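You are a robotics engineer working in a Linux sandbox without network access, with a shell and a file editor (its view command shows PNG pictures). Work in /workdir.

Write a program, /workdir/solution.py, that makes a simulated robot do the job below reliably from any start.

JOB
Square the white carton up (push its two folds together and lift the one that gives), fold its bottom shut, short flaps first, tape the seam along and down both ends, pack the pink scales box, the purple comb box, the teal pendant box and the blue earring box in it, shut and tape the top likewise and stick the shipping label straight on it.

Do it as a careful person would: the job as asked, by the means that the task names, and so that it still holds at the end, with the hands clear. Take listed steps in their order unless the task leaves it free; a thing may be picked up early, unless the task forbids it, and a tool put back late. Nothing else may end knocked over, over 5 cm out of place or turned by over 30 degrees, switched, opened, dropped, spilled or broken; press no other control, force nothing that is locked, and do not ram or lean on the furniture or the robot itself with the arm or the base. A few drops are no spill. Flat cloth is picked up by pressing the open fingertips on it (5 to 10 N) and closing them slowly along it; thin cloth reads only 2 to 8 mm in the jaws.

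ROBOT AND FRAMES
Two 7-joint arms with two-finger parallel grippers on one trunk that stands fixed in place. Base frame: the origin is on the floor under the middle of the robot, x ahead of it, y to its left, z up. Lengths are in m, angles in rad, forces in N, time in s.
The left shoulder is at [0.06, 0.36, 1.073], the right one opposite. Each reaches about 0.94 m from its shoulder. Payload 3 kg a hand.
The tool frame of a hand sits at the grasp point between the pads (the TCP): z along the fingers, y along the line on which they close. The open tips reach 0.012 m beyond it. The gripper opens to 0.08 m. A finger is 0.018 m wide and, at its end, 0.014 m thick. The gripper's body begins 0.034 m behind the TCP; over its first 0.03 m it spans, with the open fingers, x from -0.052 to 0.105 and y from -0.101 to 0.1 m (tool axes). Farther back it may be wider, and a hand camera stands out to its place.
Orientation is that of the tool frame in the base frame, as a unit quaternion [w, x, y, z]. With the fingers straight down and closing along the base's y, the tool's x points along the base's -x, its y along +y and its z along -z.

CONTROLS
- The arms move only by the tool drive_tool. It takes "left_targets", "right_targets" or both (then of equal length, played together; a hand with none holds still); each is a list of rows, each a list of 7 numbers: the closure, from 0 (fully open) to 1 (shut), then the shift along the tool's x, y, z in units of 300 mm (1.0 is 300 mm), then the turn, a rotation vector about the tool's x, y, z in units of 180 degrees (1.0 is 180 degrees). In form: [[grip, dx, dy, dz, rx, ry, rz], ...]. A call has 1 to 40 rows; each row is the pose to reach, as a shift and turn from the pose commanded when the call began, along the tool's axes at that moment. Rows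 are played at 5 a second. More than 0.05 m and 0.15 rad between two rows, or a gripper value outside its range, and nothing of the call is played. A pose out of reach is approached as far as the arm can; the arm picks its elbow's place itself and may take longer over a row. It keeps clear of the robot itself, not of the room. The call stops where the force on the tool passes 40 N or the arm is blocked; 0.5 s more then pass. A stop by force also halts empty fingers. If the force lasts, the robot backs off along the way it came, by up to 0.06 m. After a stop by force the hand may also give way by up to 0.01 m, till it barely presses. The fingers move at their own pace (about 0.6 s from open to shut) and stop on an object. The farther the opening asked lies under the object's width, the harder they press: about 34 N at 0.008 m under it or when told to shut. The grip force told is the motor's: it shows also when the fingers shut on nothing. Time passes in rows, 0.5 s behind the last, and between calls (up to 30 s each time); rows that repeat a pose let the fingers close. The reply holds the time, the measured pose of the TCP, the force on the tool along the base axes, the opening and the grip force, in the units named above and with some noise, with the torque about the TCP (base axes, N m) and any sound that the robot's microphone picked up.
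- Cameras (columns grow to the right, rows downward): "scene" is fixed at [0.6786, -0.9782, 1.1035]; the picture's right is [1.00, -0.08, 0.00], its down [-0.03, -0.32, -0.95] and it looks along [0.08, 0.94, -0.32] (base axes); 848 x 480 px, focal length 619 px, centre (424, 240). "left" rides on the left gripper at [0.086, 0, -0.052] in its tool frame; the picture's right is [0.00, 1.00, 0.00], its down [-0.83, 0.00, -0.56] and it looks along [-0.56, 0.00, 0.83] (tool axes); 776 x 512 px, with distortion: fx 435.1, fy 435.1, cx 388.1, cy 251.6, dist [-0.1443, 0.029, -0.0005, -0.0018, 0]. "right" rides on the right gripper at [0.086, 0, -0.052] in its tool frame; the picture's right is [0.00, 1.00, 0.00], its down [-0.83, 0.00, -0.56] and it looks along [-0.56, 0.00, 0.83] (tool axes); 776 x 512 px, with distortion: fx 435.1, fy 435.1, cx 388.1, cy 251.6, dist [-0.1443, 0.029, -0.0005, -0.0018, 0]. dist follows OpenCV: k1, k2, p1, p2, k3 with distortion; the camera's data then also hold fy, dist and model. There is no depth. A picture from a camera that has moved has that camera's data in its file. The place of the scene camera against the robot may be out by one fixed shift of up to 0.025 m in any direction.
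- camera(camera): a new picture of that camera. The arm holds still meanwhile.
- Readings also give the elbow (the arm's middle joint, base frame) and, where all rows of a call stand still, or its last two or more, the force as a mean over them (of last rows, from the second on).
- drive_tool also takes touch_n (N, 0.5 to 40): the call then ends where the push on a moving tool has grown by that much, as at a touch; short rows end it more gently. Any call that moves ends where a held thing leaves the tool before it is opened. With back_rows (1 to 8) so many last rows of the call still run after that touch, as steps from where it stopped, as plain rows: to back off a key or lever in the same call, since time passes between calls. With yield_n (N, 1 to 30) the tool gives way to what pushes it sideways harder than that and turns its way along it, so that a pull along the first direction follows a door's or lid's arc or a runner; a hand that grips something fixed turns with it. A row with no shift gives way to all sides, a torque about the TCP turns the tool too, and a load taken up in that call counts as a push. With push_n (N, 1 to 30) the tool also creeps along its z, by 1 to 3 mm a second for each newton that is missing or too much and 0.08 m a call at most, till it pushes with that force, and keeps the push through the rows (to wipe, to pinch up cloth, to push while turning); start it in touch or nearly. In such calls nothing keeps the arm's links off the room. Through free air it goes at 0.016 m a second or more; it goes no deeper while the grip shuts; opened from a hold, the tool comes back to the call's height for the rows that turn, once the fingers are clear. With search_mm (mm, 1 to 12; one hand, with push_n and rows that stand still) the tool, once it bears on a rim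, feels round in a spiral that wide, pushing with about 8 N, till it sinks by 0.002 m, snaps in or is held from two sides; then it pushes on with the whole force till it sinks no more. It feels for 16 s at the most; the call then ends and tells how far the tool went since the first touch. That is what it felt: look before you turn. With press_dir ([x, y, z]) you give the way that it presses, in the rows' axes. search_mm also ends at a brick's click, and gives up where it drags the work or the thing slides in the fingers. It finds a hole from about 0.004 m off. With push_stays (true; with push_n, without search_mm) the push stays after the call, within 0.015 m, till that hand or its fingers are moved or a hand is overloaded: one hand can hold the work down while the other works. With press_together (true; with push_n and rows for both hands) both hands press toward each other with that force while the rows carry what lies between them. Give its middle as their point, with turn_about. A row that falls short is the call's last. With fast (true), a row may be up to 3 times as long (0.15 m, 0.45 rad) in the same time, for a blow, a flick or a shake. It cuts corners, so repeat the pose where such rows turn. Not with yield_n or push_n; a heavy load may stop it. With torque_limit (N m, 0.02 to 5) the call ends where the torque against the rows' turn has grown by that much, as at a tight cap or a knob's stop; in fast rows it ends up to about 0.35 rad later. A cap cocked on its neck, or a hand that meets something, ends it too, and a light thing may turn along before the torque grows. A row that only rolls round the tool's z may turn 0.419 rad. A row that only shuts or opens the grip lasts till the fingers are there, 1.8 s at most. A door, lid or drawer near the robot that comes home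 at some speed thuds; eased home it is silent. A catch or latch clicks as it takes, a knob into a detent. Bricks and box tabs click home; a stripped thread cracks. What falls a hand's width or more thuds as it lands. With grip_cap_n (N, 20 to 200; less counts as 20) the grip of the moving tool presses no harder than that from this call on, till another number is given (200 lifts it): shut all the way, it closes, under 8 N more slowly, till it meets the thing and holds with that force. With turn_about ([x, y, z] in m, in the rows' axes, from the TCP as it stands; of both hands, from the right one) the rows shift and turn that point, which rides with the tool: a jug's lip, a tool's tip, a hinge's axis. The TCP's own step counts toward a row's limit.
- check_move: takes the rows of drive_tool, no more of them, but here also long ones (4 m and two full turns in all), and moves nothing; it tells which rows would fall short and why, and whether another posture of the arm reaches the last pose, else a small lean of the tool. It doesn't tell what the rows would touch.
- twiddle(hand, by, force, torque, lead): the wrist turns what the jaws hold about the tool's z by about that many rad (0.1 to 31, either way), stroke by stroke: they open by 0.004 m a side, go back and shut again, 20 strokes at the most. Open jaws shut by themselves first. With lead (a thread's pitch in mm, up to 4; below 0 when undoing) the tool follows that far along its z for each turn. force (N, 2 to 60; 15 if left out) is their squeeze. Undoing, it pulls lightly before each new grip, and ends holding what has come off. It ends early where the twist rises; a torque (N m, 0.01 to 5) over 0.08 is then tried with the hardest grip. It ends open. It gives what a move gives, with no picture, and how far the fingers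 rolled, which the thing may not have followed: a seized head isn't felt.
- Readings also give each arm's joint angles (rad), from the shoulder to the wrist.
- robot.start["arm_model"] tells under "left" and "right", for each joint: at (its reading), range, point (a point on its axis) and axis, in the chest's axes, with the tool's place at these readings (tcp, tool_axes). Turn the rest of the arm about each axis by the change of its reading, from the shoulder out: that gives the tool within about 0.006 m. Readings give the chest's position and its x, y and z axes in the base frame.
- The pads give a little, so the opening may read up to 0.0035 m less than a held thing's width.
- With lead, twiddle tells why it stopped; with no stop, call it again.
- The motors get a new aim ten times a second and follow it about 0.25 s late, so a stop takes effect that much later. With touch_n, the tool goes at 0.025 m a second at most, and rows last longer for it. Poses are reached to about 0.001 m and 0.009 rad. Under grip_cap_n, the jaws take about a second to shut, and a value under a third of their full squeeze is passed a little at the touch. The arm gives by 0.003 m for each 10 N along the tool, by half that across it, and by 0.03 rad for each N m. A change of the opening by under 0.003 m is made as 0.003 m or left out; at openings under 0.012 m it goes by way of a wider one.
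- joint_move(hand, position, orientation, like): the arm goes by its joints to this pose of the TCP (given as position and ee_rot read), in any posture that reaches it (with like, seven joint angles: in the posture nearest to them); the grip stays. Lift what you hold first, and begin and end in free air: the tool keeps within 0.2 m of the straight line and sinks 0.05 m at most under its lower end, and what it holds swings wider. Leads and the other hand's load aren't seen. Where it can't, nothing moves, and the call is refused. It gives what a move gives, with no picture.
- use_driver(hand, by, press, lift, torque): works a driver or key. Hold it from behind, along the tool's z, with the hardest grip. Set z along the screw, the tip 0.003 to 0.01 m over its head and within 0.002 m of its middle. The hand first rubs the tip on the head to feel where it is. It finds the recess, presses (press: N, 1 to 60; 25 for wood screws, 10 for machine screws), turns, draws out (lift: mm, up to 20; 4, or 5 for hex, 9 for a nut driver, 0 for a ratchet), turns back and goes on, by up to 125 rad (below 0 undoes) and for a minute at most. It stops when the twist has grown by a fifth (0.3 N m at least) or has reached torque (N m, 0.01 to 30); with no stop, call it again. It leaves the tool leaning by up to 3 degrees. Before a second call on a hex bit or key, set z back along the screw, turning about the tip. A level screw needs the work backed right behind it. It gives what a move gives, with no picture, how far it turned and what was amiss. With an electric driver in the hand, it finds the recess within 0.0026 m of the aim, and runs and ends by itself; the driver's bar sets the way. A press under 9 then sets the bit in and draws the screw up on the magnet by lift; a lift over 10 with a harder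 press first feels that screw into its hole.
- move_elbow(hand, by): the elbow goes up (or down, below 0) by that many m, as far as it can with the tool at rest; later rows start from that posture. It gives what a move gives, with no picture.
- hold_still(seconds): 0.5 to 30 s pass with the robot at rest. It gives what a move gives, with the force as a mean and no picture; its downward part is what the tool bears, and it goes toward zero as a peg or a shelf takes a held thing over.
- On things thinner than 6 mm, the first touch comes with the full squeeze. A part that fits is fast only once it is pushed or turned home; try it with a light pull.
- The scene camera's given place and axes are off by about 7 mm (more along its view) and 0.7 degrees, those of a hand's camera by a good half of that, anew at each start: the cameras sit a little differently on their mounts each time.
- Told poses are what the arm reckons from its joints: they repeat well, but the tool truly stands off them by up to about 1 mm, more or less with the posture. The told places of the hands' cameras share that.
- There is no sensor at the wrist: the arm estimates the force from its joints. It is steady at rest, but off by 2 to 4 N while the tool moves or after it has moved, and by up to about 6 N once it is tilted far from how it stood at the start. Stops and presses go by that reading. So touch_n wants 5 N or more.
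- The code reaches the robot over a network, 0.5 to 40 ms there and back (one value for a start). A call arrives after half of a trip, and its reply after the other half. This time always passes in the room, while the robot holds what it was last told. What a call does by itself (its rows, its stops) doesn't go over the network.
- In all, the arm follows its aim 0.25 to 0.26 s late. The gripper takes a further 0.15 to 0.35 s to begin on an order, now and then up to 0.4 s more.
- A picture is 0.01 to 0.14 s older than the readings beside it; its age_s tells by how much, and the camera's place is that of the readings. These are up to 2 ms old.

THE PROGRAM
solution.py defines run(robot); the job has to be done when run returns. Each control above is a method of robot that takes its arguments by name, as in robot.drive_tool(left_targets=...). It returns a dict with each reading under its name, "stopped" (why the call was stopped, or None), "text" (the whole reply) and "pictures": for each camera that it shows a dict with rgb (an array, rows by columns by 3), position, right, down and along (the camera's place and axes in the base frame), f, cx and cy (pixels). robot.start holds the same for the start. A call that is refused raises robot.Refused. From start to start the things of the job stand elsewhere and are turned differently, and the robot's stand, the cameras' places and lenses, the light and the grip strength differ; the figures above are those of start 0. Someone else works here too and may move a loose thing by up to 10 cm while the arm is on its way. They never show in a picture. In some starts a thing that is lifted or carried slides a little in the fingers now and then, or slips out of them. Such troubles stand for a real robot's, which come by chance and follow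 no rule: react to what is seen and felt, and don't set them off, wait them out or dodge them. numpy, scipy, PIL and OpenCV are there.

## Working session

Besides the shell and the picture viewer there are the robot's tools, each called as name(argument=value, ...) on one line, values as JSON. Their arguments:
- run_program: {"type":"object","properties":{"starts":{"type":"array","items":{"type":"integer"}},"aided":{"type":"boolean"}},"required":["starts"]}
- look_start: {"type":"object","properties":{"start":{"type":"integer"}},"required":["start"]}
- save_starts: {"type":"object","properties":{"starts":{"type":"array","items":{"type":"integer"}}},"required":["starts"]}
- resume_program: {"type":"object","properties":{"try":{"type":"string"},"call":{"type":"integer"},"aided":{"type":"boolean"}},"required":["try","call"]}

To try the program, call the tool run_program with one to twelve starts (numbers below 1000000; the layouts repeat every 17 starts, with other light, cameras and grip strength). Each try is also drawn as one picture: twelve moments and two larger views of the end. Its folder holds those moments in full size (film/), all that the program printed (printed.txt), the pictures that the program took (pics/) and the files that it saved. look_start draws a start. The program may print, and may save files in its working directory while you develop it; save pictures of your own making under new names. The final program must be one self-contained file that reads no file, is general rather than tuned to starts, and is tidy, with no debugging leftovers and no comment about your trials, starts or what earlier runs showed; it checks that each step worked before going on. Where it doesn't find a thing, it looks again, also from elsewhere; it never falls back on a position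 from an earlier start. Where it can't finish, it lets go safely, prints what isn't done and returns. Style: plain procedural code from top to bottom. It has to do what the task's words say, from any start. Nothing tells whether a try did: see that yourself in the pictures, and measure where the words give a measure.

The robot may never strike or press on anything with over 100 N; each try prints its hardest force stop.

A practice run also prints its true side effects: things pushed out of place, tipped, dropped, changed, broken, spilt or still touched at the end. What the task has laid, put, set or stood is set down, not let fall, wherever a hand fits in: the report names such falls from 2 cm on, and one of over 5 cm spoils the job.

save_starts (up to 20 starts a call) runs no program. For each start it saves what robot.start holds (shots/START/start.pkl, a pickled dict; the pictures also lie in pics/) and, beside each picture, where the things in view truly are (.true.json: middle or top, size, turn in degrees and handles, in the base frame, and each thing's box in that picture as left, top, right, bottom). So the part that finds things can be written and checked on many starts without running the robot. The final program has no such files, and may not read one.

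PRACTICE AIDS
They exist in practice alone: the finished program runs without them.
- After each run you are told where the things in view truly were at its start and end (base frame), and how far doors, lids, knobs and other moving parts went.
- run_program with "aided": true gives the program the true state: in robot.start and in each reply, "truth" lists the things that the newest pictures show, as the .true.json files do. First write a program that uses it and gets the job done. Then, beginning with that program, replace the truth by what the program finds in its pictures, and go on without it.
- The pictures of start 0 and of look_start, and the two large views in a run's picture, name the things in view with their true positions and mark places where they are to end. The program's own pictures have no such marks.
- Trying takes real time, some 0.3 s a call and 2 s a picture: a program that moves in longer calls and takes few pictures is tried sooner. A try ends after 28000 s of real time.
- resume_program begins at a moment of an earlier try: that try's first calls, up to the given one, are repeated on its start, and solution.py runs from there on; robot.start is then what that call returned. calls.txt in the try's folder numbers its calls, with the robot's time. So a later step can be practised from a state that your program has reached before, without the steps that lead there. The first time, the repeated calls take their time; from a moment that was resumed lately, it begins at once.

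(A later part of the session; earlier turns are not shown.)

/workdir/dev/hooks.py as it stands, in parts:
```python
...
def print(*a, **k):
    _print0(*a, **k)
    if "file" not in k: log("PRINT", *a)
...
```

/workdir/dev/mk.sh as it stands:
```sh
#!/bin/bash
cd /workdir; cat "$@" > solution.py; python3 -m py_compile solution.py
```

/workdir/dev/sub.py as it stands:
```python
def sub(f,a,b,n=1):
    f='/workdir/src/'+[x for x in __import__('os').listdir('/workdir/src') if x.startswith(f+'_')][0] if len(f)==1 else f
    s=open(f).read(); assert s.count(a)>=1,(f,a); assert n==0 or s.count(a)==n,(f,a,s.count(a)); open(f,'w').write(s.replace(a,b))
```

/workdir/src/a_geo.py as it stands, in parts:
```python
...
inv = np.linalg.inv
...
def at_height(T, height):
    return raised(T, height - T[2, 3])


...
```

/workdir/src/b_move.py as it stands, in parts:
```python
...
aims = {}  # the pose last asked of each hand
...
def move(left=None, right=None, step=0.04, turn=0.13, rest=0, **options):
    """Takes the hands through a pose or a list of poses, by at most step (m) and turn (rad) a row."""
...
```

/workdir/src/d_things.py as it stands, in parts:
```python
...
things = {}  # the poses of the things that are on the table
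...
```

```bash
cd /workdir && cat src/a_geo.py src/d_things.py
```

```text
"""Squares a flat carton up, shuts and tapes its bottom, packs four boxes, shuts and tapes its top and labels it.

Lengths are in m and forces in N; angles are in degrees unless said otherwise. Poses are 4 x 4 matrices.
"""
import cv2
import numpy as np
from scipy.ndimage import map_coordinates
from scipy.optimize import minimize
from scipy.spatial.transform import Rotation

X, Y, Z = np.eye(3)
inv = np.linalg.inv
norm = np.linalg.norm


class Trouble(Exception):
    """A step did not go as it should."""


class Slipped(Trouble):
    """What a hand held has left its fingers."""


# ---------------------------------------------------------------- geometry

def unit(v):
    return np.asarray(v, float) / norm(v)


def rot(axis, degrees):
    return Rotation.from_rotvec(unit(axis) * np.radians(degrees)).as_matrix()


def pose(p, R=np.eye(3)):
    T = np.eye(4)
    T[:3, :3], T[:3, 3] = R, p
    return T


def placed(x, y, z, yaw=0.0):
    return pose([x, y, z], rot(Z, yaw))


def raised(T, height):
    return pose(height * Z) @ T


def at_height(T, height):
    return raised(T, height - T[2, 3])


def yaw_of(T):
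    return np.degrees(np.arctan2(T[1, 0], T[0, 0]))


def apply(T, points):
    return np.asarray(points, float) @ T[:3, :3].T + T[:3, 3]


def between(A, B, share):
    turn = Rotation.from_matrix(A[:3, :3].T @ B[:3, :3]).as_rotvec()
    return pose(A[:3, 3] + share * (B[:3, 3] - A[:3, 3]), A[:3, :3] @ Rotation.from_rotvec(share * turn).as_matrix())


def close(A, B, distance, angle):
    turn = Rotation.from_matrix(A[:3, :3].T @ B[:3, :3]).magnitude()
    return norm(A[:3, 3] - B[:3, 3]) < distance and np.degrees(turn) < angle


def axes(yaw=0.0, lean=0.0):
    """Tool axes: fingers down and camera toward the robot, turned by yaw, the fingers leant to the camera's side."""
    return rot(Z, yaw) @ rot(Y, 180 + lean)


def tips(point, R, spot=(0, 0, 0.012)):
    """The tool pose with axes R that puts a spot of the fingers (in tool axes) on a point."""
    return pose(np.asarray(point) - R @ spot, R)


def to_numbers(T):
    """A tool pose as place, tilt from straight down and yaw (rad). Straight lines in these never wind the wrist up."""
    tilt = np.cross(-Z, T[:3, 2])
    tilt *= np.arccos(np.clip(-T[2, 2], -1, 1)) / max(norm(tilt), 1e-9)
    yaw = np.radians(yaw_of(Rotation.from_rotvec(-tilt).as_matrix() @ T[:3, :3] @ axes()))
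    return np.r_[T[:3, 3], tilt[:2], (yaw + 3.6) % (2 * np.pi) - 3.6]


def to_pose(numbers):
    return pose(numbers[:3], Rotation.from_rotvec([*numbers[3:5], 0]).as_matrix() @ axes(np.degrees(numbers[5])))


# ---------------------------------------------------------------- the things on the table

TABLE = 0.74  # height of the table top
BOXES = {"pink": (0.1, 0.055, 0.032), "purple": (0.11, 0.05, 0.024), "teal": (0.07, 0.05, 0.028),
         "blue": (0.055, 0.05, 0.03)}

# The carton's lowest and highest corner at each stage, from the middle of its walls.
SHAPES = {"flat": ([-0.136, -0.207, -0.007], [0.136, 0.207, 0.003]),
          "lying": ([-0.136, -0.0888, -0.1235], [0.136, 0.0888, 0.1235]),
          "standing": ([-0.1235, -0.0888, -0.136], [0.1235, 0.0888, 0.136]),
          "bottom up": ([-0.1235, -0.0888, -0.136], [0.1235, 0.0888, 0.0535]),
          "on end": ([-0.136, -0.0888, -0.1235], [0.0535, 0.0888, 0.1235]),
          "open": ([-0.1235, -0.0888, -0.052], [0.1235, 0.0888, 0.136]),
          "shut": ([-0.1235, -0.0888, -0.052], [0.1235, 0.0888, 0.0535])}

# What each thing looks like, and the room it takes as blocks (lowest and highest corner), in its own frame.
models = {name: [block(name, size)] for name, size in BOXES.items()}
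models["gun"] = [drum("teal", 0.0345, 0.0092, 0.0365, 0.0259, 0.026),
                 block("teal", (0.121, 0.019, 0.032), (-0.092, -0.017, 0), 0.006)]
models["label"] = [block("paper", (0.114, 0.076, 0.0002), spacing=0.004),
                   block("black", (0.118, 0.12, 0.075), (0.03, 0, -0.0375), 0.016)]
solids = {name: [(-np.array(size) / 2, np.array(size) / 2)] for name, size in BOXES.items()}
solids["gun"] = [([-0.153, -0.028, -0.029], [-0.03, -0.005, 0.017]), ([-0.035, -0.045, -0.029], [0.09, 0.03, 0.029]),
                 ([-0.002, 0.03, -0.029], [0.074, 0.063, 0.029]), ([0.09, -0.063, -0.029], [0.154, 0.03, 0.029])]
solids["label"] = [([-0.03, -0.06, -0.075], [0.09, 0.06, 0.002]), ([-0.057, -0.04, -0.004], [-0.03, 0.04, 0.002])]

things = {}  # the poses of the things that are on the table
cameras = {}


def look(hand):
    ask("camera", camera=hand)
    return make_view(latest["pictures"][hand], width(hand), cameras[hand])


def see(name, views, radius=0.13):
    """Looks for a thing around its last place. Notes its pose and returns True if it is there."""
    last = things[name]
    spread, step = {"gun": (180, 0.008), "label": (60, 0.008), "carton": (45, 0.012)}.get(name, (90, 0.008))
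    best = search(views, models[name], last[:3, 3], radius, yaw_of(last) + np.arange(-spread, spread, 9), step)
    unmoved = refine(views, models[name], last, step / 2)
    found, fit = unmoved if unmoved[1] > max(0.45, best[1] - 0.1) else best
    if fit > 0.45:
        things[name] = found
    return fit > 0.45


def locate(name, hand, height=0.98):
    """Finds a thing from above its last place, else from places along the table."""
    x, y = things[name][:2, 3]
    spots = [(min(x - 0.02 - 0.8 * (height - 0.98), 0.74), y, height, 0.13)] + [(0.56, y + dy, 1.1, 0.45) for dy in (0, 0.18, -0.18)]
    for x, y, z, radius in spots:
        spot = pose([x, y, z], axes())
        if reachable(hand, spot):
            travel(height, **{hand: spot})
            view = look(hand)
            if see(name, [view], radius):
                return view
    raise Trouble(f"the {name} {'box ' * (name in BOXES)}is not to be seen")


def shape_carton(stage, T):
    """Notes the carton's stage and place. Flaps are narrower than their walls; those on top are left out."""
    low, high = np.array(SHAPES[stage])
    colour, points, first, second = block("white", high - low, (low + high) / 2)
    along, up, top = {"flat": (1, 0, 1), "lying": (2, 0, 0.11), "on end": (2, 0, 0.11)}.get(stage, (0, 2, 0.048))
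    points[abs(points[:, up]) > 0.054, along] *= 1 - 0.004 / high[along]
    if stage == "flat":  # it gapes a little toward its right fold
        points[:, 2] -= 0.02 * points[:, 1] * (points[:, 2] > -0.006)
    keep = points[:, 2] < top
    models["carton"] = [(colour, points[keep], first[keep], second[keep])]
    solids["carton"] = [(low, high)]
    things["carton"] = at_height(T, TABLE - low[2])


def locate_carton():
    """Both hands stand off at the erect carton's sides and look at it."""
    for height, lean, radius in ((0.93, 85, 0.12), (1.05, 68, 0.25)):
        x, y = things["carton"][:2, 3]
        spots = {hand: pose([x, min(y + side * 0.28, 0.17), height], axes(side * 90, lean)) for hand, side in SIDE.items()}
        tuck_elbow(spots["left"])
        travel(0, **spots)
        views = [look(hand) for hand in HANDS]
        rough, _ = search(views, models["carton"], things["carton"][:3, 3], radius, np.arange(-45, 45, 9), 0.012)
        (left, left_fit), (right, right_fit) = (refine([view], models["carton"], rough, 0.01) for view in views)
        if min(left_fit, right_fit) > 0.4 and close(left, right, 0.035, 8):
            things["carton"] = between(left, right, 0.5)
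            return things["carton"]
    raise Trouble("the carton does not have the shape it should")


def survey():
    """Calibrates the hand cameras and finds everything on the table."""
    pictures = {hand: [latest["pictures"][hand]] for hand in HANDS}
    for x, left, right in ((0.55, 0.3, -0.5), (0.62, 0.12, -0.26)):
        move(pose([x, left, 1.08], axes()), pose([x, right, 1.08], axes()), rest=1)
        for hand in HANDS:
            ask("camera", camera=hand)
            pictures[hand].append(latest["pictures"][hand])
    views = {}
    for hand in HANDS:
        cameras[hand] = calibrate(pictures[hand], width(hand))
        views[hand] = [make_view(picture, width(hand), cameras[hand]) for picture in pictures[hand][1:]]
    shape_carton("flat", placed(0.7, -0.2, 0))
    things["gun"] = placed(0.75, -0.5, TABLE + 0.029)
    things["label"] = placed(0.8, 0.15, TABLE + 0.075)
    things.update({name: placed(0.72, 0.2, TABLE + size[2] / 2) for name, size in BOXES.items()})
    for name in things:
        hand = "right" if name in ("carton", "gun") else "left"
        if not see(name, views[hand], 0.3):
            locate(name, hand, 1.05)


# ---------------------------------------------------------------- keeping clear

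def cloud(blocks, spacing=0.012):
    """Points that fill blocks."""
    return np.concatenate([np.stack(np.meshgrid(*[np.linspace(a, b, int((b - a) / spacing) + 2) for a, b in zip(*corners)]),
                                    axis=-1).reshape(-1, 3) for corners in blocks])


BODY = np.concatenate([cloud([([-0.025, -0.102, -0.11], [0.025, 0.102, -0.036]),
                              ([-0.052, -0.02, -0.098], [-0.025, 0.02, -0.058]),
                              ([0.025, -0.015, -0.072], [0.108, 0.015, -0.034])]),
                       cloud([([-0.045, -0.045, -0.22], [0.045, 0.045, -0.11])], 0.025)])
FINGER = cloud([([-0.009, 0, -0.015], [0.009, 0.014, 0.012]), ([-0.01, 0, -0.036], [0.01, 0.026, -0.018])])


def hand_points(T, opening):
    finger = FINGER + opening / 2 * Y
    return apply(T, np.concatenate([BODY, finger, finger * [1, -1, 1]]))


def obstacles(*names):
    return [(things[name], low, high) for name in names for low, high in solids[name]]


def others(name):
    """All that stands on the table but one thing, and the board at the table's far side."""
    return obstacles(*(other for other in things if other != name)) + [(np.eye(4), [0.96, -0.45, 0], [2, 0.1, 2])]


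def gap(points, blocks):
    """The least distance of points from blocks; below 0 where they reach into one."""
    least = np.inf
    for T, low, high in blocks:
        local = (points - T[:3, 3]) @ T[:3, :3]
        outside = np.maximum(low - local, local - high)
        least = min(least, (norm(np.maximum(outside, 0), axis=1) + np.minimum(outside.max(1), 0)).min())
    return least
```

```bash
cd /workdir && cat src/c_vis.py; cat src/mk.sh; cat dev/hooks.py | head -120
```

```text
# ---------------------------------------------------------------- seeing

CAMERA = pose([0.0864, 0, -0.0522], rot(Y, -34.22) @ rot(Z, 90))
# Each hue begins at one colour and is full at another; colours are log(red / green), log(blue / green).
HUES = {"pink": ((0.09, 0.04), (0.23, 0.1)), "purple": ((0.16, 0.12), (0.3, 0.32)),
        "teal": ((0.12, -0.28), (-0.16, -0.19)), "blue": ((0.05, 0.04), (-0.05, 0.19)),
        "brown": ((0.1, -0.2), (0.22, -0.44))}


def project(view, points):
    """The pixels (column, row) of points in the base frame; NaN behind the camera or far outside."""
    p = (points - view["eye"][:3, 3]) @ view["eye"][:3, :3]
    depth = np.where(p[..., 2] > 0.01, p[..., 2], np.nan)
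    x, y = p[..., 0] / depth, p[..., 1] / depth
    r2 = x * x + y * y
    k1, k2, p1, p2, k3 = view["dist"]
    k = np.where(r2 < 2.0, 1 + r2 * (k1 + r2 * (k2 + r2 * k3)), np.nan)
    return (view["cx"] + view["f"] * (x * k + 2 * p1 * x * y + p2 * (r2 + 2 * x * x)),
            view["cy"] + view["fy"] * (y * k + 2 * p2 * x * y + p1 * (r2 + 2 * y * y)))


def sample(view, layer, points):
    """A layer's values at the points; NaN outside the picture and behind the fingers."""
    u, v = np.nan_to_num(project(view, points), nan=-9.0)
    return map_coordinates(view[layer], [v, u], order=1, cval=np.nan)


def make_view(picture, opening, camera):
    """Turns a hand camera's picture into one layer per colour. The fingers' grey, as first seen, is the white."""
    view = {k: picture[k] for k in ("f", "fy", "cx", "cy", "dist")}
    told = pose(picture["position"], np.column_stack([picture[k] for k in ("right", "down", "along")]))
    view["tool"] = tool = told @ inv(CAMERA)
    view["eye"] = tool @ camera["mount"] @ CAMERA
    r, g, b = np.log(cv2.GaussianBlur(picture["rgb"].astype(np.float32), (0, 0), 0.8) + 4).transpose(2, 0, 1)
    view.update(red=r - g, yellow=b - g, light=g)
    greys = apply(tool, [[0.0096, side * (opening / 2 + y), z] for side in (1, -1)
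                         for y in (0.0105, 0.0115, 0.0125) for z in (-0.003, 0, 0.003)])
    u, v, light = (view[k] - camera.setdefault(k, np.nanmedian(sample(view, k, greys)))
                   for k in ("red", "yellow", "light"))
    fingers = np.zeros(g.shape, np.uint8)
    for side in (1, -1):
        corners = [[x, side * (opening / 2 + y), z] for x in (-0.011, 0.012)
                   for y, z in ((-0.002, 0.012), (0.016, 0.012), (-0.002, -0.04), (0.032, -0.03))]
        pixels = np.column_stack(project(view, apply(tool, corners)))
        cv2.fillConvexPoly(fingers, cv2.convexHull(np.int32(pixels[np.isfinite(pixels[:, 0])])), 1)
    hidden = np.where(fingers > 0, np.nan, 0)
    grey = np.clip(2 - np.hypot(u - 0.03, v + 0.04) / 0.1, 0, 1)
    view["pad"] = np.clip(np.median(g) + 0.3 - g, 0, 1)
    view["black"] = np.clip(-0.3 - light, 0, 0.7) / 0.7 + hidden
    view["white"] = grey * np.clip(light + 1.9, 0, 0.7) / 0.7 + hidden
    view["paper"] = grey * np.clip(light + 0.7, 0, 0.7) / 0.7 + hidden
    for name, (begin, full) in HUES.items():
        (a, b), du, dv = np.subtract(full, begin), u - begin[0], v - begin[1]
        view[name] = np.clip((du * a + dv * b - 1.5 * abs(du * b - dv * a)) / (a * a + b * b), 0, 1) + hidden
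    return view


def prism(colour, corners, bottom, top, spacing=0.008):
    """An upright prism as points on its edges, each with the normals of the two faces that meet there."""
    a = np.array([[x, y, 0.0] for x, y in corners])
    b = np.roll(a, -1, axis=0)
    normals = [unit(np.cross(q - p, Z)) for p, q in zip(a, b)]
    points = []
    for i, (p, q) in enumerate(zip(a, b)):
        for start, end, other in ((p + top * Z, q + top * Z, Z), (p + bottom * Z, q + bottom * Z, -Z),
                                  (p + bottom * Z, p + top * Z, normals[i - 1])):
            n = round(norm(end - start) / spacing)
            points += [(start + (k + 0.5) / n * (end - start), normals[i], other) for k in range(n)]
    return (colour, *np.array(points).transpose(1, 0, 2))


def block(colour, size, middle=(0, 0, 0), spacing=0.008):
    (x, y, z), (a, b, c) = middle, np.asarray(size) / 2
    return prism(colour, [(x - a, y - b), (x + a, y - b), (x + a, y + b), (x - a, y + b)], z - c, z + c, spacing)


def drum(colour, x, y, radius, bottom, top):
    angles = np.linspace(0, 2 * np.pi, 20, endpoint=False)
    return prism(colour, np.column_stack([x + radius * np.cos(angles), y + radius * np.sin(angles)]), bottom, top,
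                 min(0.008, radius / 2))


def contrast(views, model, poses, reach):
    """For each pose, from 0 to 1: how much of the model's colour ends just at its outline."""
    R, t = poses[:, :3, :3], poses[:, None, :3, 3]
    total = seen = outline = 0
    for view in views:
        eye = (view["eye"][:3, 3] - t) @ R
        for colour, points, first, second in model:
            rim = (((eye - points) * first).sum(2) > 0) != (((eye - points) * second).sum(2) > 0)
            out = reach * (first + second) / (1 + (first * second).sum(1, keepdims=True))
            inside, outside = (sample(view, colour, p @ R.transpose(0, 2, 1) + t) for p in (points - out, points + out))
            valid = rim & np.isfinite(inside - outside)
            total = total + np.where(valid, inside - outside, 0).sum(1)
            seen, outline = seen + valid.sum(1), outline + rim.sum(1)
    return total / np.maximum(seen, 0.6 * outline / len(views))


def refine(views, model, T, reach, free=(0, 1, 5)):
    """The pose near T whose outline fits best, and how well. free: shifts along and turns about T's axes."""
    lever = max(norm(part[1], axis=1).max() for part in model)

    def moved(values):
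        change = np.zeros(6)
        change[list(free)] = values
        return T @ pose(change[:3], Rotation.from_rotvec(change[3:] / lever).as_matrix())

    fine = max(0.0003, 0.003 * min(norm(view["eye"][:3, 3] - T[:3, 3]) for view in views))
    best = np.zeros(len(free))
    for reach in np.geomspace(reach, fine, 4):
        simplex = best + reach * np.vstack([np.zeros(len(free)), np.eye(len(free))])
        best = minimize(lambda v: -sum(contrast(views, model, moved(v)[None], reach * s)[0] for s in (0.5, 1)), best,
                        method="Nelder-Mead",
                        options=dict(initial_simplex=simplex, xatol=reach / 12, fatol=1, maxfev=60 * len(free))).x
    return moved(best), contrast(views, model, moved(best)[None], max(2 * fine, 0.002))[0]


def search(views, model, middle, radius, yaws, step):
    """The best upright pose of the model within radius of middle, and how well it fits."""
    colour, points = model[0][:2]
    anchor = points.mean(0)
    offsets = np.arange(-radius, radius + 1e-6, step)
    spots = np.array([middle + x * X + y * Y + anchor[2] * Z for x in offsets for y in offsets])
    patch = np.array([[x, y, 0] for x in (-1, 0, 1) for y in (-1, 0, 1)]) * step * 1.5
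    filled = np.max([np.nan_to_num(sample(view, colour, spots[:, None] + patch)).mean(1) for view in views], axis=0)
    spots = spots[(filled > 0.3) | (norm((spots - middle)[:, :2], axis=1) < 2 * step)]
    turns = [rot(Z, yaw) for yaw in yaws]
    poses = np.array([pose(spot - R @ anchor, R) for spot in spots for R in turns])
    thinned = [(part[0], *(a[::max(1, len(a) // 80)] for a in part[1:])) for part in model]
    scores = np.concatenate([contrast(views, thinned, poses[i:i + 2000], step) for i in range(0, len(poses), 2000)])
    fits = []
    for _ in range(3):
        T = poses[scores.argmax()]
        fits.append(refine(views, model, T, step))
        scores[(norm(poses[:, :3, 3] - T[:3, 3], axis=1) < 2.5 * step) & (poses[:, :3, 0] @ T[:3, 0] > 0.9)] = -1
    return max(fits, key=lambda fit: fit[1])


def calibrate(pictures, opening):
    """Finds how a hand's camera sits on its mount from the edges of the dark finger pads."""
    camera = {"mount": np.eye(4)}
    views = [make_view(picture, opening, camera) for picture in pictures]
    view = dict(views[0], pad=np.min([view["pad"] for view in views], axis=0))
    edges = [(np.multiply([x, opening / 2 + y, z], [1, side, 1]), first, second)
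             for side in (1, -1) for k in np.linspace(0, 1, 6)
             for x, y, z, first, second in ((0.0096, 0.003 + 0.004 * k, 0.0094, X, Z),
                                            (-0.008, 0.001 + 0.005 * k, -0.0056, -X, -Z),
                                            (0.0096, 0.0091, 0.012 * k - 0.0046, X, side * Y),
                                            (0.013 * k - 0.0062, 0.0083, -0.0056, -Z, side * Y))]
    pads = [("pad", *np.array(edges).transpose(1, 0, 2))]
    steps = np.arange(-0.0135, 0.014, 0.0015)
    poses = np.array([view["tool"] @ pose([x, y, z]) for x in steps for y in steps for z in steps])
    seen, _ = refine([view], pads, poses[contrast([view], pads, poses, 0.0015).argmax()], 0.0015, (0, 1, 2, 3))
    camera = {"mount": inv(seen) @ view["tool"]}
    make_view(pictures[0], opening, camera)
    return camera
#!/bin/bash
# mk.sh: final build. mk.sh dev [LAST] [extra.py]: with hooks
cd /workdir; cat src/[a-h]_*.py > solution.py
if [ "$1" = dev ]; then cat dev/hooks.py >> solution.py; echo "LAST, SCENE = ${2:-99}, True" >> solution.py; [ -n "$3" ] && cat $3 >> solution.py; fi
python3 -c "import solution" && wc -l solution.py


# ======================= development hooks =======================
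import sys, json, pickle, glob, time, traceback
LOG = open("log.txt", "w"); CK = open("ck.pkl", "wb"); D = {"n": 0, "calls": 0, "T": {}, "last": {}}
NAMES = {"pink": "pink scales box", "purple": "purple comb box", "teal": "teal pendant box", "blue": "blue earring box", "gun": "teal tape gun", "label": "shipping label"}
def log(*a): print(*a, file=LOG, flush=True)
def where():
    f = sys._getframe(2); out = []
    while f and f.f_code.co_name != "run":
        if f.f_code.co_name not in ("ask", "drive", "move", "move_both", "<listcomp>", "<lambda>", "<dictcomp>", "<genexpr>", "_ask", "_see", "_look", "_wrapped"): out.append(f)
        f = f.f_back
    return "/".join(g.f_code.co_name for g in out[:2][::-1]) + ":%d" % (out[0].f_lineno if out else 0)
def carton_text(T):
    c = T.get("white carton")
    return "" if not c else "C%s y%s t%s %s" % (c["centre"], c["yaw"], c["tilt"], " ".join("%s=%d" % ("".join(w[0].upper() if w == "back" else w[0] for w in k.split()[2:4]), round(t["now"])) for k, t in sorted(T.items()) if "now" in t and abs(t["now"]) > 1.5 and k.split()[2:4] not in (["back", "wall"], ["right", "wall"])))
def truth_changes():
    T = D["T"] = {t["name"]: t for t in latest.get("truth") or []}; out = []
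    now = {"carton": carton_text(T), **{k: "%s%s y%s t%s" % (k, T[n]["centre"], T[n]["yaw"], T[n]["tilt"]) for k, n in NAMES.items() if n in T}}
    for k, s in now.items():
        if s and D["last"].get(k) != s: out.append(s); D["last"][k] = s
    return "; ".join(out).replace(", ", " ").replace(" 0.", " .").replace("[0.", "[.").replace("-0.", "-.")
_ask0, _see0, _look0 = ask, see, look
def _ask(control, **a):
    D["calls"] += 1
    try: _ask0(control, **a)
    except Trouble as e: log("REFUSED", where(), e); raise
    ch = truth_changes()
    if control != "camera":
        hs = [h for h in HANDS if h + "_targets" in a] or HANDS
        extra = [l[:140] for l in latest["text"].split("\n") if not l.startswith(("left_", "right_", "chest", "t:", "truth", "left joints", "right joints")) and l.strip()]
        extra = ["TOUCH" if "as much as was asked" in l else l for l in extra]
        log("%d t%.0f %s" % (D["calls"], latest["t"], where()), *["%s%s F%s T%.2f w%.1f e%.0f,%.0f" % (h[0], np.round(np.array(latest[h + "_position"]) * 1000).astype(int).tolist(), np.round(force(h)).astype(int).tolist(), latest[h + "_wrist_torque"][1], width(h) * 1000, latest[h + "_elbow"][1] * 100, latest[h + "_elbow"][2] * 100) for h in hs], *extra)
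    if ch: log("     =", ch)
def _see(name, views, radius=0.13):
    t0 = time.process_time(); ok = _see0(name, views, radius); T = things[name]; t = D["T"].get(NAMES.get(name)); err = ""
    if t: err = "err %s %.0f" % (np.round((T[:3, 3] - t["centre"]) * 1000).astype(int), (yaw_of(T) - t["yaw"] + 45) % 90 - 45)
    log("   see", name, ok, "%.2f" % D.get("fit", 0), T[:2, 3].round(4), "%.1f" % yaw_of(T), err, "%.1fs" % (time.process_time() - t0))
    return ok
_search0 = search
def search(*a):
    r = _search0(*a); D["fit"] = r[1]; return r
def snap(cam, tag=""):
    ask("camera", camera=cam); keep(cam, tag)
def keep(cam, tag):
    D["n"] += 1; p = latest["pictures"][cam]; nm = "v%03d_%s_%s" % (D["n"], cam, tag)
    cv2.imwrite(nm + ".png", p["rgb"][..., ::-1])
    json.dump({**{k: np.asarray(v).tolist() for k, v in p.items() if k != "rgb"}, "truth": latest.get("truth"), "hands": {h: tool(h).tolist() for h in HANDS}, "opening": width(cam) if cam in HANDS else 0, "things": {k: v.tolist() for k, v in things.items()}, "camera": {k: np.asarray(v).tolist() for k, v in cameras.get(cam, {}).items()}}, open(nm + ".json", "w"))
    log("   pic", nm)
def _look(hand):
    v = _look0(hand); keep(hand, where().split("/")[-1].split(":")[0]); return v
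_refine0 = refine
def refine(views, model, *a):
    r = _refine0(views, model, *a)
    if sys._getframe(1).f_code.co_name == "<genexpr>": log("   fit %.2f" % r[1], r[0][:2, 3].round(4), "%.1f" % yaw_of(r[0]))
    return r
_print0 = print
def print(*a, **k):
    _print0(*a, **k)
    if "file" not in k: log("PRINT", *a)
_lc0 = locate_carton
def locate_carton():
    K = _lc0(); T = D["T"]; log("   carton seen", K[:2, 3].round(4), "%.1f" % yaw_of(K)); return K
_sh0 = see_handle
def see_handle():
    r = _sh0(); g = D["T"].get("teal tape gun"); log("   handle", (r[0][:3, 3] * 1000).round(), r[0][2, 0].round(3), "plate %.0f" % (r[1] * 1000), g and (apply(inv(tool("right")), g["centre"]) * 1000).round()); return r
ask, see, look = _ask, _see, _look
STATE = ("aims", "jaws", "things", "cameras", "models", "solids")
def run(robot):
    latest.update(robot.start, robot=robot); first = 0; t0 = time.time()
    for hand in HANDS: aims[hand], jaws[hand] = tool(hand), 0.08
    if latest["t"] > 0:
        best = None
        for f in sorted(glob.glob("/workdir/runs/*/ck.pkl")):
            with open(f, "rb") as fh:
                while True:
                    try: e = pickle.load(fh)
                    except Exception: break
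                    if abs(e["t"] - latest["t"]) < 20 and np.abs(np.array(e["at"]) - [latest[h + "_position"] for h in HANDS]).max() < 0.002 and (best is None or abs(e["t"] - latest["t"]) <= abs(best["t"] - latest["t"])): best = e
        first = best["step"]; D["calls"] = best["calls"]
        for k in STATE:
            if k in best: globals()[k].update(best[k])
    for number, (name, step) in list(enumerate(STEPS))[first:LAST]:
        pickle.dump({"step": number, "t": latest["t"], "calls": D["calls"], "at": [latest[h + "_position"] for h in HANDS], **{k: globals()[k] for k in STATE}}, CK); CK.flush()
        log("#### STEP %d %s at call %d t%.0f real %.0f" % (number, name, D["calls"], latest["t"], time.time() - t0))
        try:
            if number and SCENE: snap("scene", "step%d" % number)
            step()
        except Trouble as trouble:
            log("TROUBLE", trouble, [(f.name, f.lineno) for f in traceback.extract_tb(trouble.__traceback__)][1:]); log([latest[h + "_joint angles"] for h in HANDS], [latest[h + "_elbow"] for h in HANDS]); print("TROUBLE", name, trouble)
            snap("scene", "trouble"); snap("left", "trouble"); snap("right", "trouble"); return
    snap("scene", "end"); log("DONE real %.0f" % (time.time() - t0))
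```

```bash
cd /workdir && for d in runs/0[6-9]*; do grep -H "passed its limit\|blocked" $d/log.txt 2>/dev/null | grep -v "^.*TROUBLE\|PRINT" | cut -c1-190; done | tail -40; echo; grep -h "drag_box" runs/0[7-9]*/log.txt | grep -v "grip\|hover\|locate" | awk '{print $3}' | sort | uniq -c
```

```text
runs/075_start13/log.txt:40 t84 open_tube/follow:776 l[654, 3, 794] F[2, 4, 0] T0.24 w49.6 e12,120 r[650, -426, 853] F[2, -3, -1] T0.15 w50.3 e-36,132 stops so far: 1, the hardest at 41 N st
runs/080_start13/log.txt:20 t99 go:1340 l[651, -29, 758] F[0, 1, 1] T0.01 w49.6 e9,115 r[648, -450, 764] F[1, -1, 1] T0.02 w50.3 e-37,127 stops so far: 1, the hardest at 57 N stopped in row 
runs/083_start15/log.txt:219 t480 true_up/carry_carton:852 l[770, 9, 852] F[0, 5, 2] T-0.33 w70.0 e24,113 r[743, -278, 835] F[2, -3, 1] T0.22 w70.0 e-44,118 stops so far: 1, the hardest at 5
runs/084_start0/log.txt:183 t392 return_gun/put_gun_back:993 r[802, -564, 800] F[-1, 0, -3] T-0.05 w21.4 e-44,118 stops so far: 1, the hardest at 40 N stopped in row 23 (right hand): the for
runs/086_start44/log.txt:63 t141 square_up/carry_carton:854 l[652, -92, 942] F[-1, 0, 1] T0.05 w76.2 e18,123 r[647, -369, 920] F[-3, 3, -2] T0.23 w70.1 e-51,124 stops so far: 1, the hardest 
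runs/093_start20/log.txt:13 t24 clear_boxes/drag_box:619 l[655, 134, 785] F[-1, 3, -1] T-0.01 w19.6 e28,126 stops so far: 1, the hardest at 40 N stopped in row 1 (left hand): the force on th

      1 arm
      6 clear_boxes/drag_box:606
      6 clear_boxes/drag_box:607
      6 clear_boxes/drag_box:609
      6 clear_boxes/drag_box:611
     16 clear_boxes/drag_box:614
     16 clear_boxes/drag_box:615
     23 clear_boxes/drag_box:616
     39 clear_boxes/drag_box:617
     39 clear_boxes/drag_box:619
     22 clear_boxes/drag_box:621
      3 pick_box/drag_box:606
      3 pick_box/drag_box:607
      3 pick_box/drag_box:609
      3 pick_box/drag_box:611
     47 pick_box/drag_box:614
     47 pick_box/drag_box:615
     56 pick_box/drag_box:616
    103 pick_box/drag_box:617
    103 pick_box/drag_box:619
     56 pick_box/drag_box:621
```

```bash
cd /workdir && grep -h -A1 "drag_box.*TOUCH" runs/0[8-9]*/log.txt | grep -v "^--" | cut -c1-110 | awk 'NR%2==0' | sed 's/.*F\[\([^]]*\)\].*/\1/' | tr '\n' ';' | cut -c1-1500
```

```text
     = purple[.761 .058 .752] y-134.0 t0;     = C[.648 -.051 .792] y0.0 t90 ;2, -2, 5;0, -4, 7;     = purple[.714 .068 .752] y89.0 t0;0, -1, 6;2, -2, 2;2, -3, 6;2, 1, 4;2, -1, 5;5, 0, 4;2, -1, 4;5, -1, 3;-1, 0, -1;-1, -2, 2;1, 0, 3;0, -2, 5;3, -1, 4;0, -2, 6;3, 0, 6;0, 0, 5;     = purple[.769 .085 .752] y-65.0 t0;1, -6, 5;     = purple[.783 .02 .752] y-83.0 t0;     = purple[.762 .02 .752] y102.0 t0;0, -3, 5;4, -1, 6;0, -2, 6;     = teal[.798 .194 .754] y31.0 t0;     = C[.651 -.05 .792] y0.0 t89 Bb=89 fb=90; teal[.835 .226 .754] y66.0 t0;-3, 0, 4;-1, -1, 4;1, 1, 5;0, 0, 7;2, -1, 7;1, 1, 7;1, -2, 4;1, -5, 4;     = purple[.783 .02 .752] y-83.0 t0;     = blue[.685 .168 .755] y101.0 t0;0, -4, 7;     = pink[.697 .073 .756] y-110.0 t0;-1, -2, 4;0, -1, 4;-1, 0, 6;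     = blue[.699 .208 .755] y18.0 t0;-3, 4, 8;-2, 0, 8;-3, 0, 8;0, -2, 6;-1, 2, 6;-1, 2, 6;-1, -1, 7;-1, 1, 4;2, -1, 6;1, -4, 8;     = purple[.716 .101 .752] y-136.0 t0;0, -3, 5;0, -2, 6;1, 1, 6;3, 1, 6;-2, -1, 5;1, -1, 6;-2, 0, 4;-2, -1, 4;0, 0, 6;-1, 0, 5;-2, 0, 7;     = purple[.778 .173 .752] y-69.0 t0;-2, -2, 6;4, 2, 5;1, 2, 5;1, -3, 3;0, 0, 4;     = purple[.625 .033 .752] y15.0 t0;-2, -2, 5;0, -1, 4;1, -2, 6;2, -1, 6;1, 0, 6;     = purple[.762 .02 .752] y102.0 t0;-1, -2, 4;2, -3, 5;     = C[.645 -.051 .796] y0.0 t91 Bb=89 fb=89 lw=91; blue[.604 -.007 .755] y143.0 t180;-2, -1, 2;1, 0, 7;2, -1, 5;-2, -3, 6;-1, -2, 8;-2, -2, 7;1, 1, 6;1, 3, 4;     = C[.643 -.052 .793] y1.0 t90 Bb=90 fb=90 lw=92;-1, 0, 5;     = purple[.753 
```

```bash
cd /workdir && cat dev/snd.py; python3 dev/snd.py runs/093_* runs/092_* runs/090_*; cat dev/tg.sh; grep -n "STEP\|PRINT" runs/093_start47/log.txt | cut -c1-170
```

```text
import sys,re,glob
# per pass: far end | top | near end | cut
for d in sorted(sum((glob.glob(a) for a in sys.argv[1:]),[])):
    cur=''
    for l in open(d+'/log.txt'):
        m=re.match(r'(\d+) t\d+ (roll_on_end|press_top|lay_tape)/roll\S* r\[(\d+), (-?\d+), (\d+)\] F\[(-?\d+), (-?\d+), (-?\d+)\].* w(\S+)',l)
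        if m:
            if not cur: cur=d[5:]+' '+m[1]+' '
            k={'roll_on_end':'.','press_top':'_','lay_tape':'|'}[m[2]]
            cur+=k+'r'*l.count('rip')+'S'*l.count('snap')+'T'*l.count('thud'); w=m[9]
        elif cur and 'return_gun' in l: print(cur,w); cur=''
090_start37 125 |............r..r...r.|_____r|rr_rrr__rrr|rrr|..........r.....r....r..||S 29.8
090_start37 375 |......r........rS.r....r|_____r|rr_rrr_r_rrr|rr|...........r....r..r.|rS 28.6
090_start44 166 |.....r...r..r..r...|_________|r_rrr__rrr|rrr|...r.....r..r......||S 25.9
090_start44 434 |......r.r..r.r..|____________|rr_rrr__rrr|rrr|....r....r....r..rS||S 25.0
090_start47 113 |.....................r.r..r||___r|rr_rrr__rrr_|rrr|......................|S 32.0
090_start47 317 |....................r..r..r||___r|_rrrr_rrr|rrr|...r................r....|r||r|| 25.3
090_start47 434 |..................r......||_______| 25.5
090_start47 612 |.......................r.||________| 25.3
090_start52 104 |...........r....r.r.|______r|rr_rrr__rrr|rrr|..........r.r....r....||S 29.4
090_start52 356 |......r......rS..r....r|______r|rr_rrr_rrr|rrr|..........r....r.r.rS.||S 28.1
090_start8 107 |T 0.0
092_start37 140 |.......r.....r..r...|________|_rrr__rrr|rrr|..........r....r........r..||S 30.0
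092_start45 134 |......r.r..r.r.|___________|r_rrr__rrr_|rrr|......r.r...r.||S 22.2
092_start47 139 |....................r.r..r|___r|rr|_rrr__rrr_|rrr|...........r.........|S 30.2
092_start47 253 |.....................r.r..r|___r|r|_rrr_rrr_|rrr|...........r.........|S 30.5
092_start47 364 |....................r..|____|rS|_rrrr_rrr|rrr|........r......r...|S 30.0
093_start3 243 |......r...r.......r.|________r|rr_rrr__rrr|rrr|.......r........r..r..||S 28.6
093_start3 503 |......rrrSS.rS..r..r....|_______r|rr_rrr_r_rrr_|rrr|..........r......r.rS.r||S 28.1
093_start47 159 |...............r..r....r.|__r|rr|_rrr_rrr_|rrr|...................|S 30.0
093_start47 266 |..............r.r....r|___r|rr|_rrr_rrr_|rrr|...........r.....r....|S 31.2
093_start47 526 |..............r..rS.....|__||_S__||..................||||| 28.8
093_start47 648 |.............r...rS......|___||_S_||......................||||| 29.7
093_start50 104 |.......r..r..r.|__________r|rr_rrr__rrr|rrr|....r.r..r.||S 22.9
093_start50 372 |......r..r..r.r.|_________|rr_rrr_r_rrr|rr|......r..r..r|rrSS 23.2
#!/bin/bash
# tg.sh DIR from to: taping log with the gun's true centre
awk -v a=$2 -v b=$3 '{if ($1+0>0) n=$1+0} n>=a && n<=b' /workdir/runs/$1/log.txt | grep -v "pic v" | sed -E 's/ t[0-9]+ / /; s/\/roll:[0-9]+//; s/ e-?[0-9]+,[0-9]+//; s/roll_on_end/end/; s/press_top/top/; s/tape_seam\///; s/heard: //; s/, /,/g; s/C\[[^;]*(; |$)//' | awk '/^ *=/{printf " %s", $0; next} {printf "\n%s", $0}' | sed -E 's/ += / /' | cut -c1-110 | head -70
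1:#### STEP 0 find the things at call 0 t0 real 0
13:#### STEP 1 square the carton up at call 6 t4 real 21
114:#### STEP 2 fold the bottom shut at call 70 t149 real 153
144:#### STEP 3 tape the bottom at call 89 t194 real 189
184:PRINT Laying the gun down, because the gun has slid in the fingers.
612:#### STEP 4 turn the carton over at call 350 t735 real 744
665:#### STEP 5 pack the boxes at call 380 t794 real 793
840:#### STEP 6 fold the top shut at call 481 t1009 real 966
873:#### STEP 7 tape the top at call 501 t1060 real 1008
1381:PRINT Laying the gun down, because a held thing slipped out of the fingers.
1494:PRINT The tape gun is not back yet, because the tape gun could not be grasped.
1556:PRINT The tape gun is not back yet, because the tape gun could not be grasped.
1611:PRINT The tape gun is not back yet, because the tape gun could not be grasped.
1665:PRINT The tape gun is not back yet, because the tape gun could not be grasped.
1722:PRINT The tape gun is not back yet, because the tape gun could not be grasped.
1776:PRINT The tape gun is not back yet, because the tape gun could not be grasped.
1779:PRINT TROUBLE tape the top the tape gun could not be laid back
```

```bash
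cd /workdir
PYTHONPATH=dev python3 - <<'E'
from sub import sub
sub('e', '''        height = aims["left"][2, 3] - 0.0025
        move(left=[at_height(T, height) for T in path], step=0.008, turn=0.06, rest=1)
        things[name] = path[-1] @ inv(path[0]) @ things[name]
''', '''        height = aims["left"][2, 3] - 0.0025
        try:
            move(left=[at_height(T, height) for T in path], step=0.008, turn=0.06, rest=1)
        except Trouble as trouble:
            print(f"The {name} box did not slide all the way, because {trouble}.")
        things[name] = at_height(aims["left"] @ inv(path[0]) @ things[name], things[name][2, 3])
''')
E
awk 'length>120{print FILENAME": "FNR": "length}' src/*.py | wc -l;  awk 'length>125{print FILENAME": "FNR": "length}' src/*.py
```

```text
24
src/d_things.py: 53: 133
src/e_boxes.py: 20: 127
src/e_boxes.py: 70: 126
src/f_carton.py: 35: 129
src/f_carton.py: 74: 130
src/f_carton.py: 191: 129
src/f_carton.py: 200: 127
src/f_carton.py: 228: 129
src/g_tape.py: 11: 127
src/g_tape.py: 18: 133
src/g_tape.py: 132: 126
src/g_tape.py: 258: 129
src/g_tape.py: 288: 133
```

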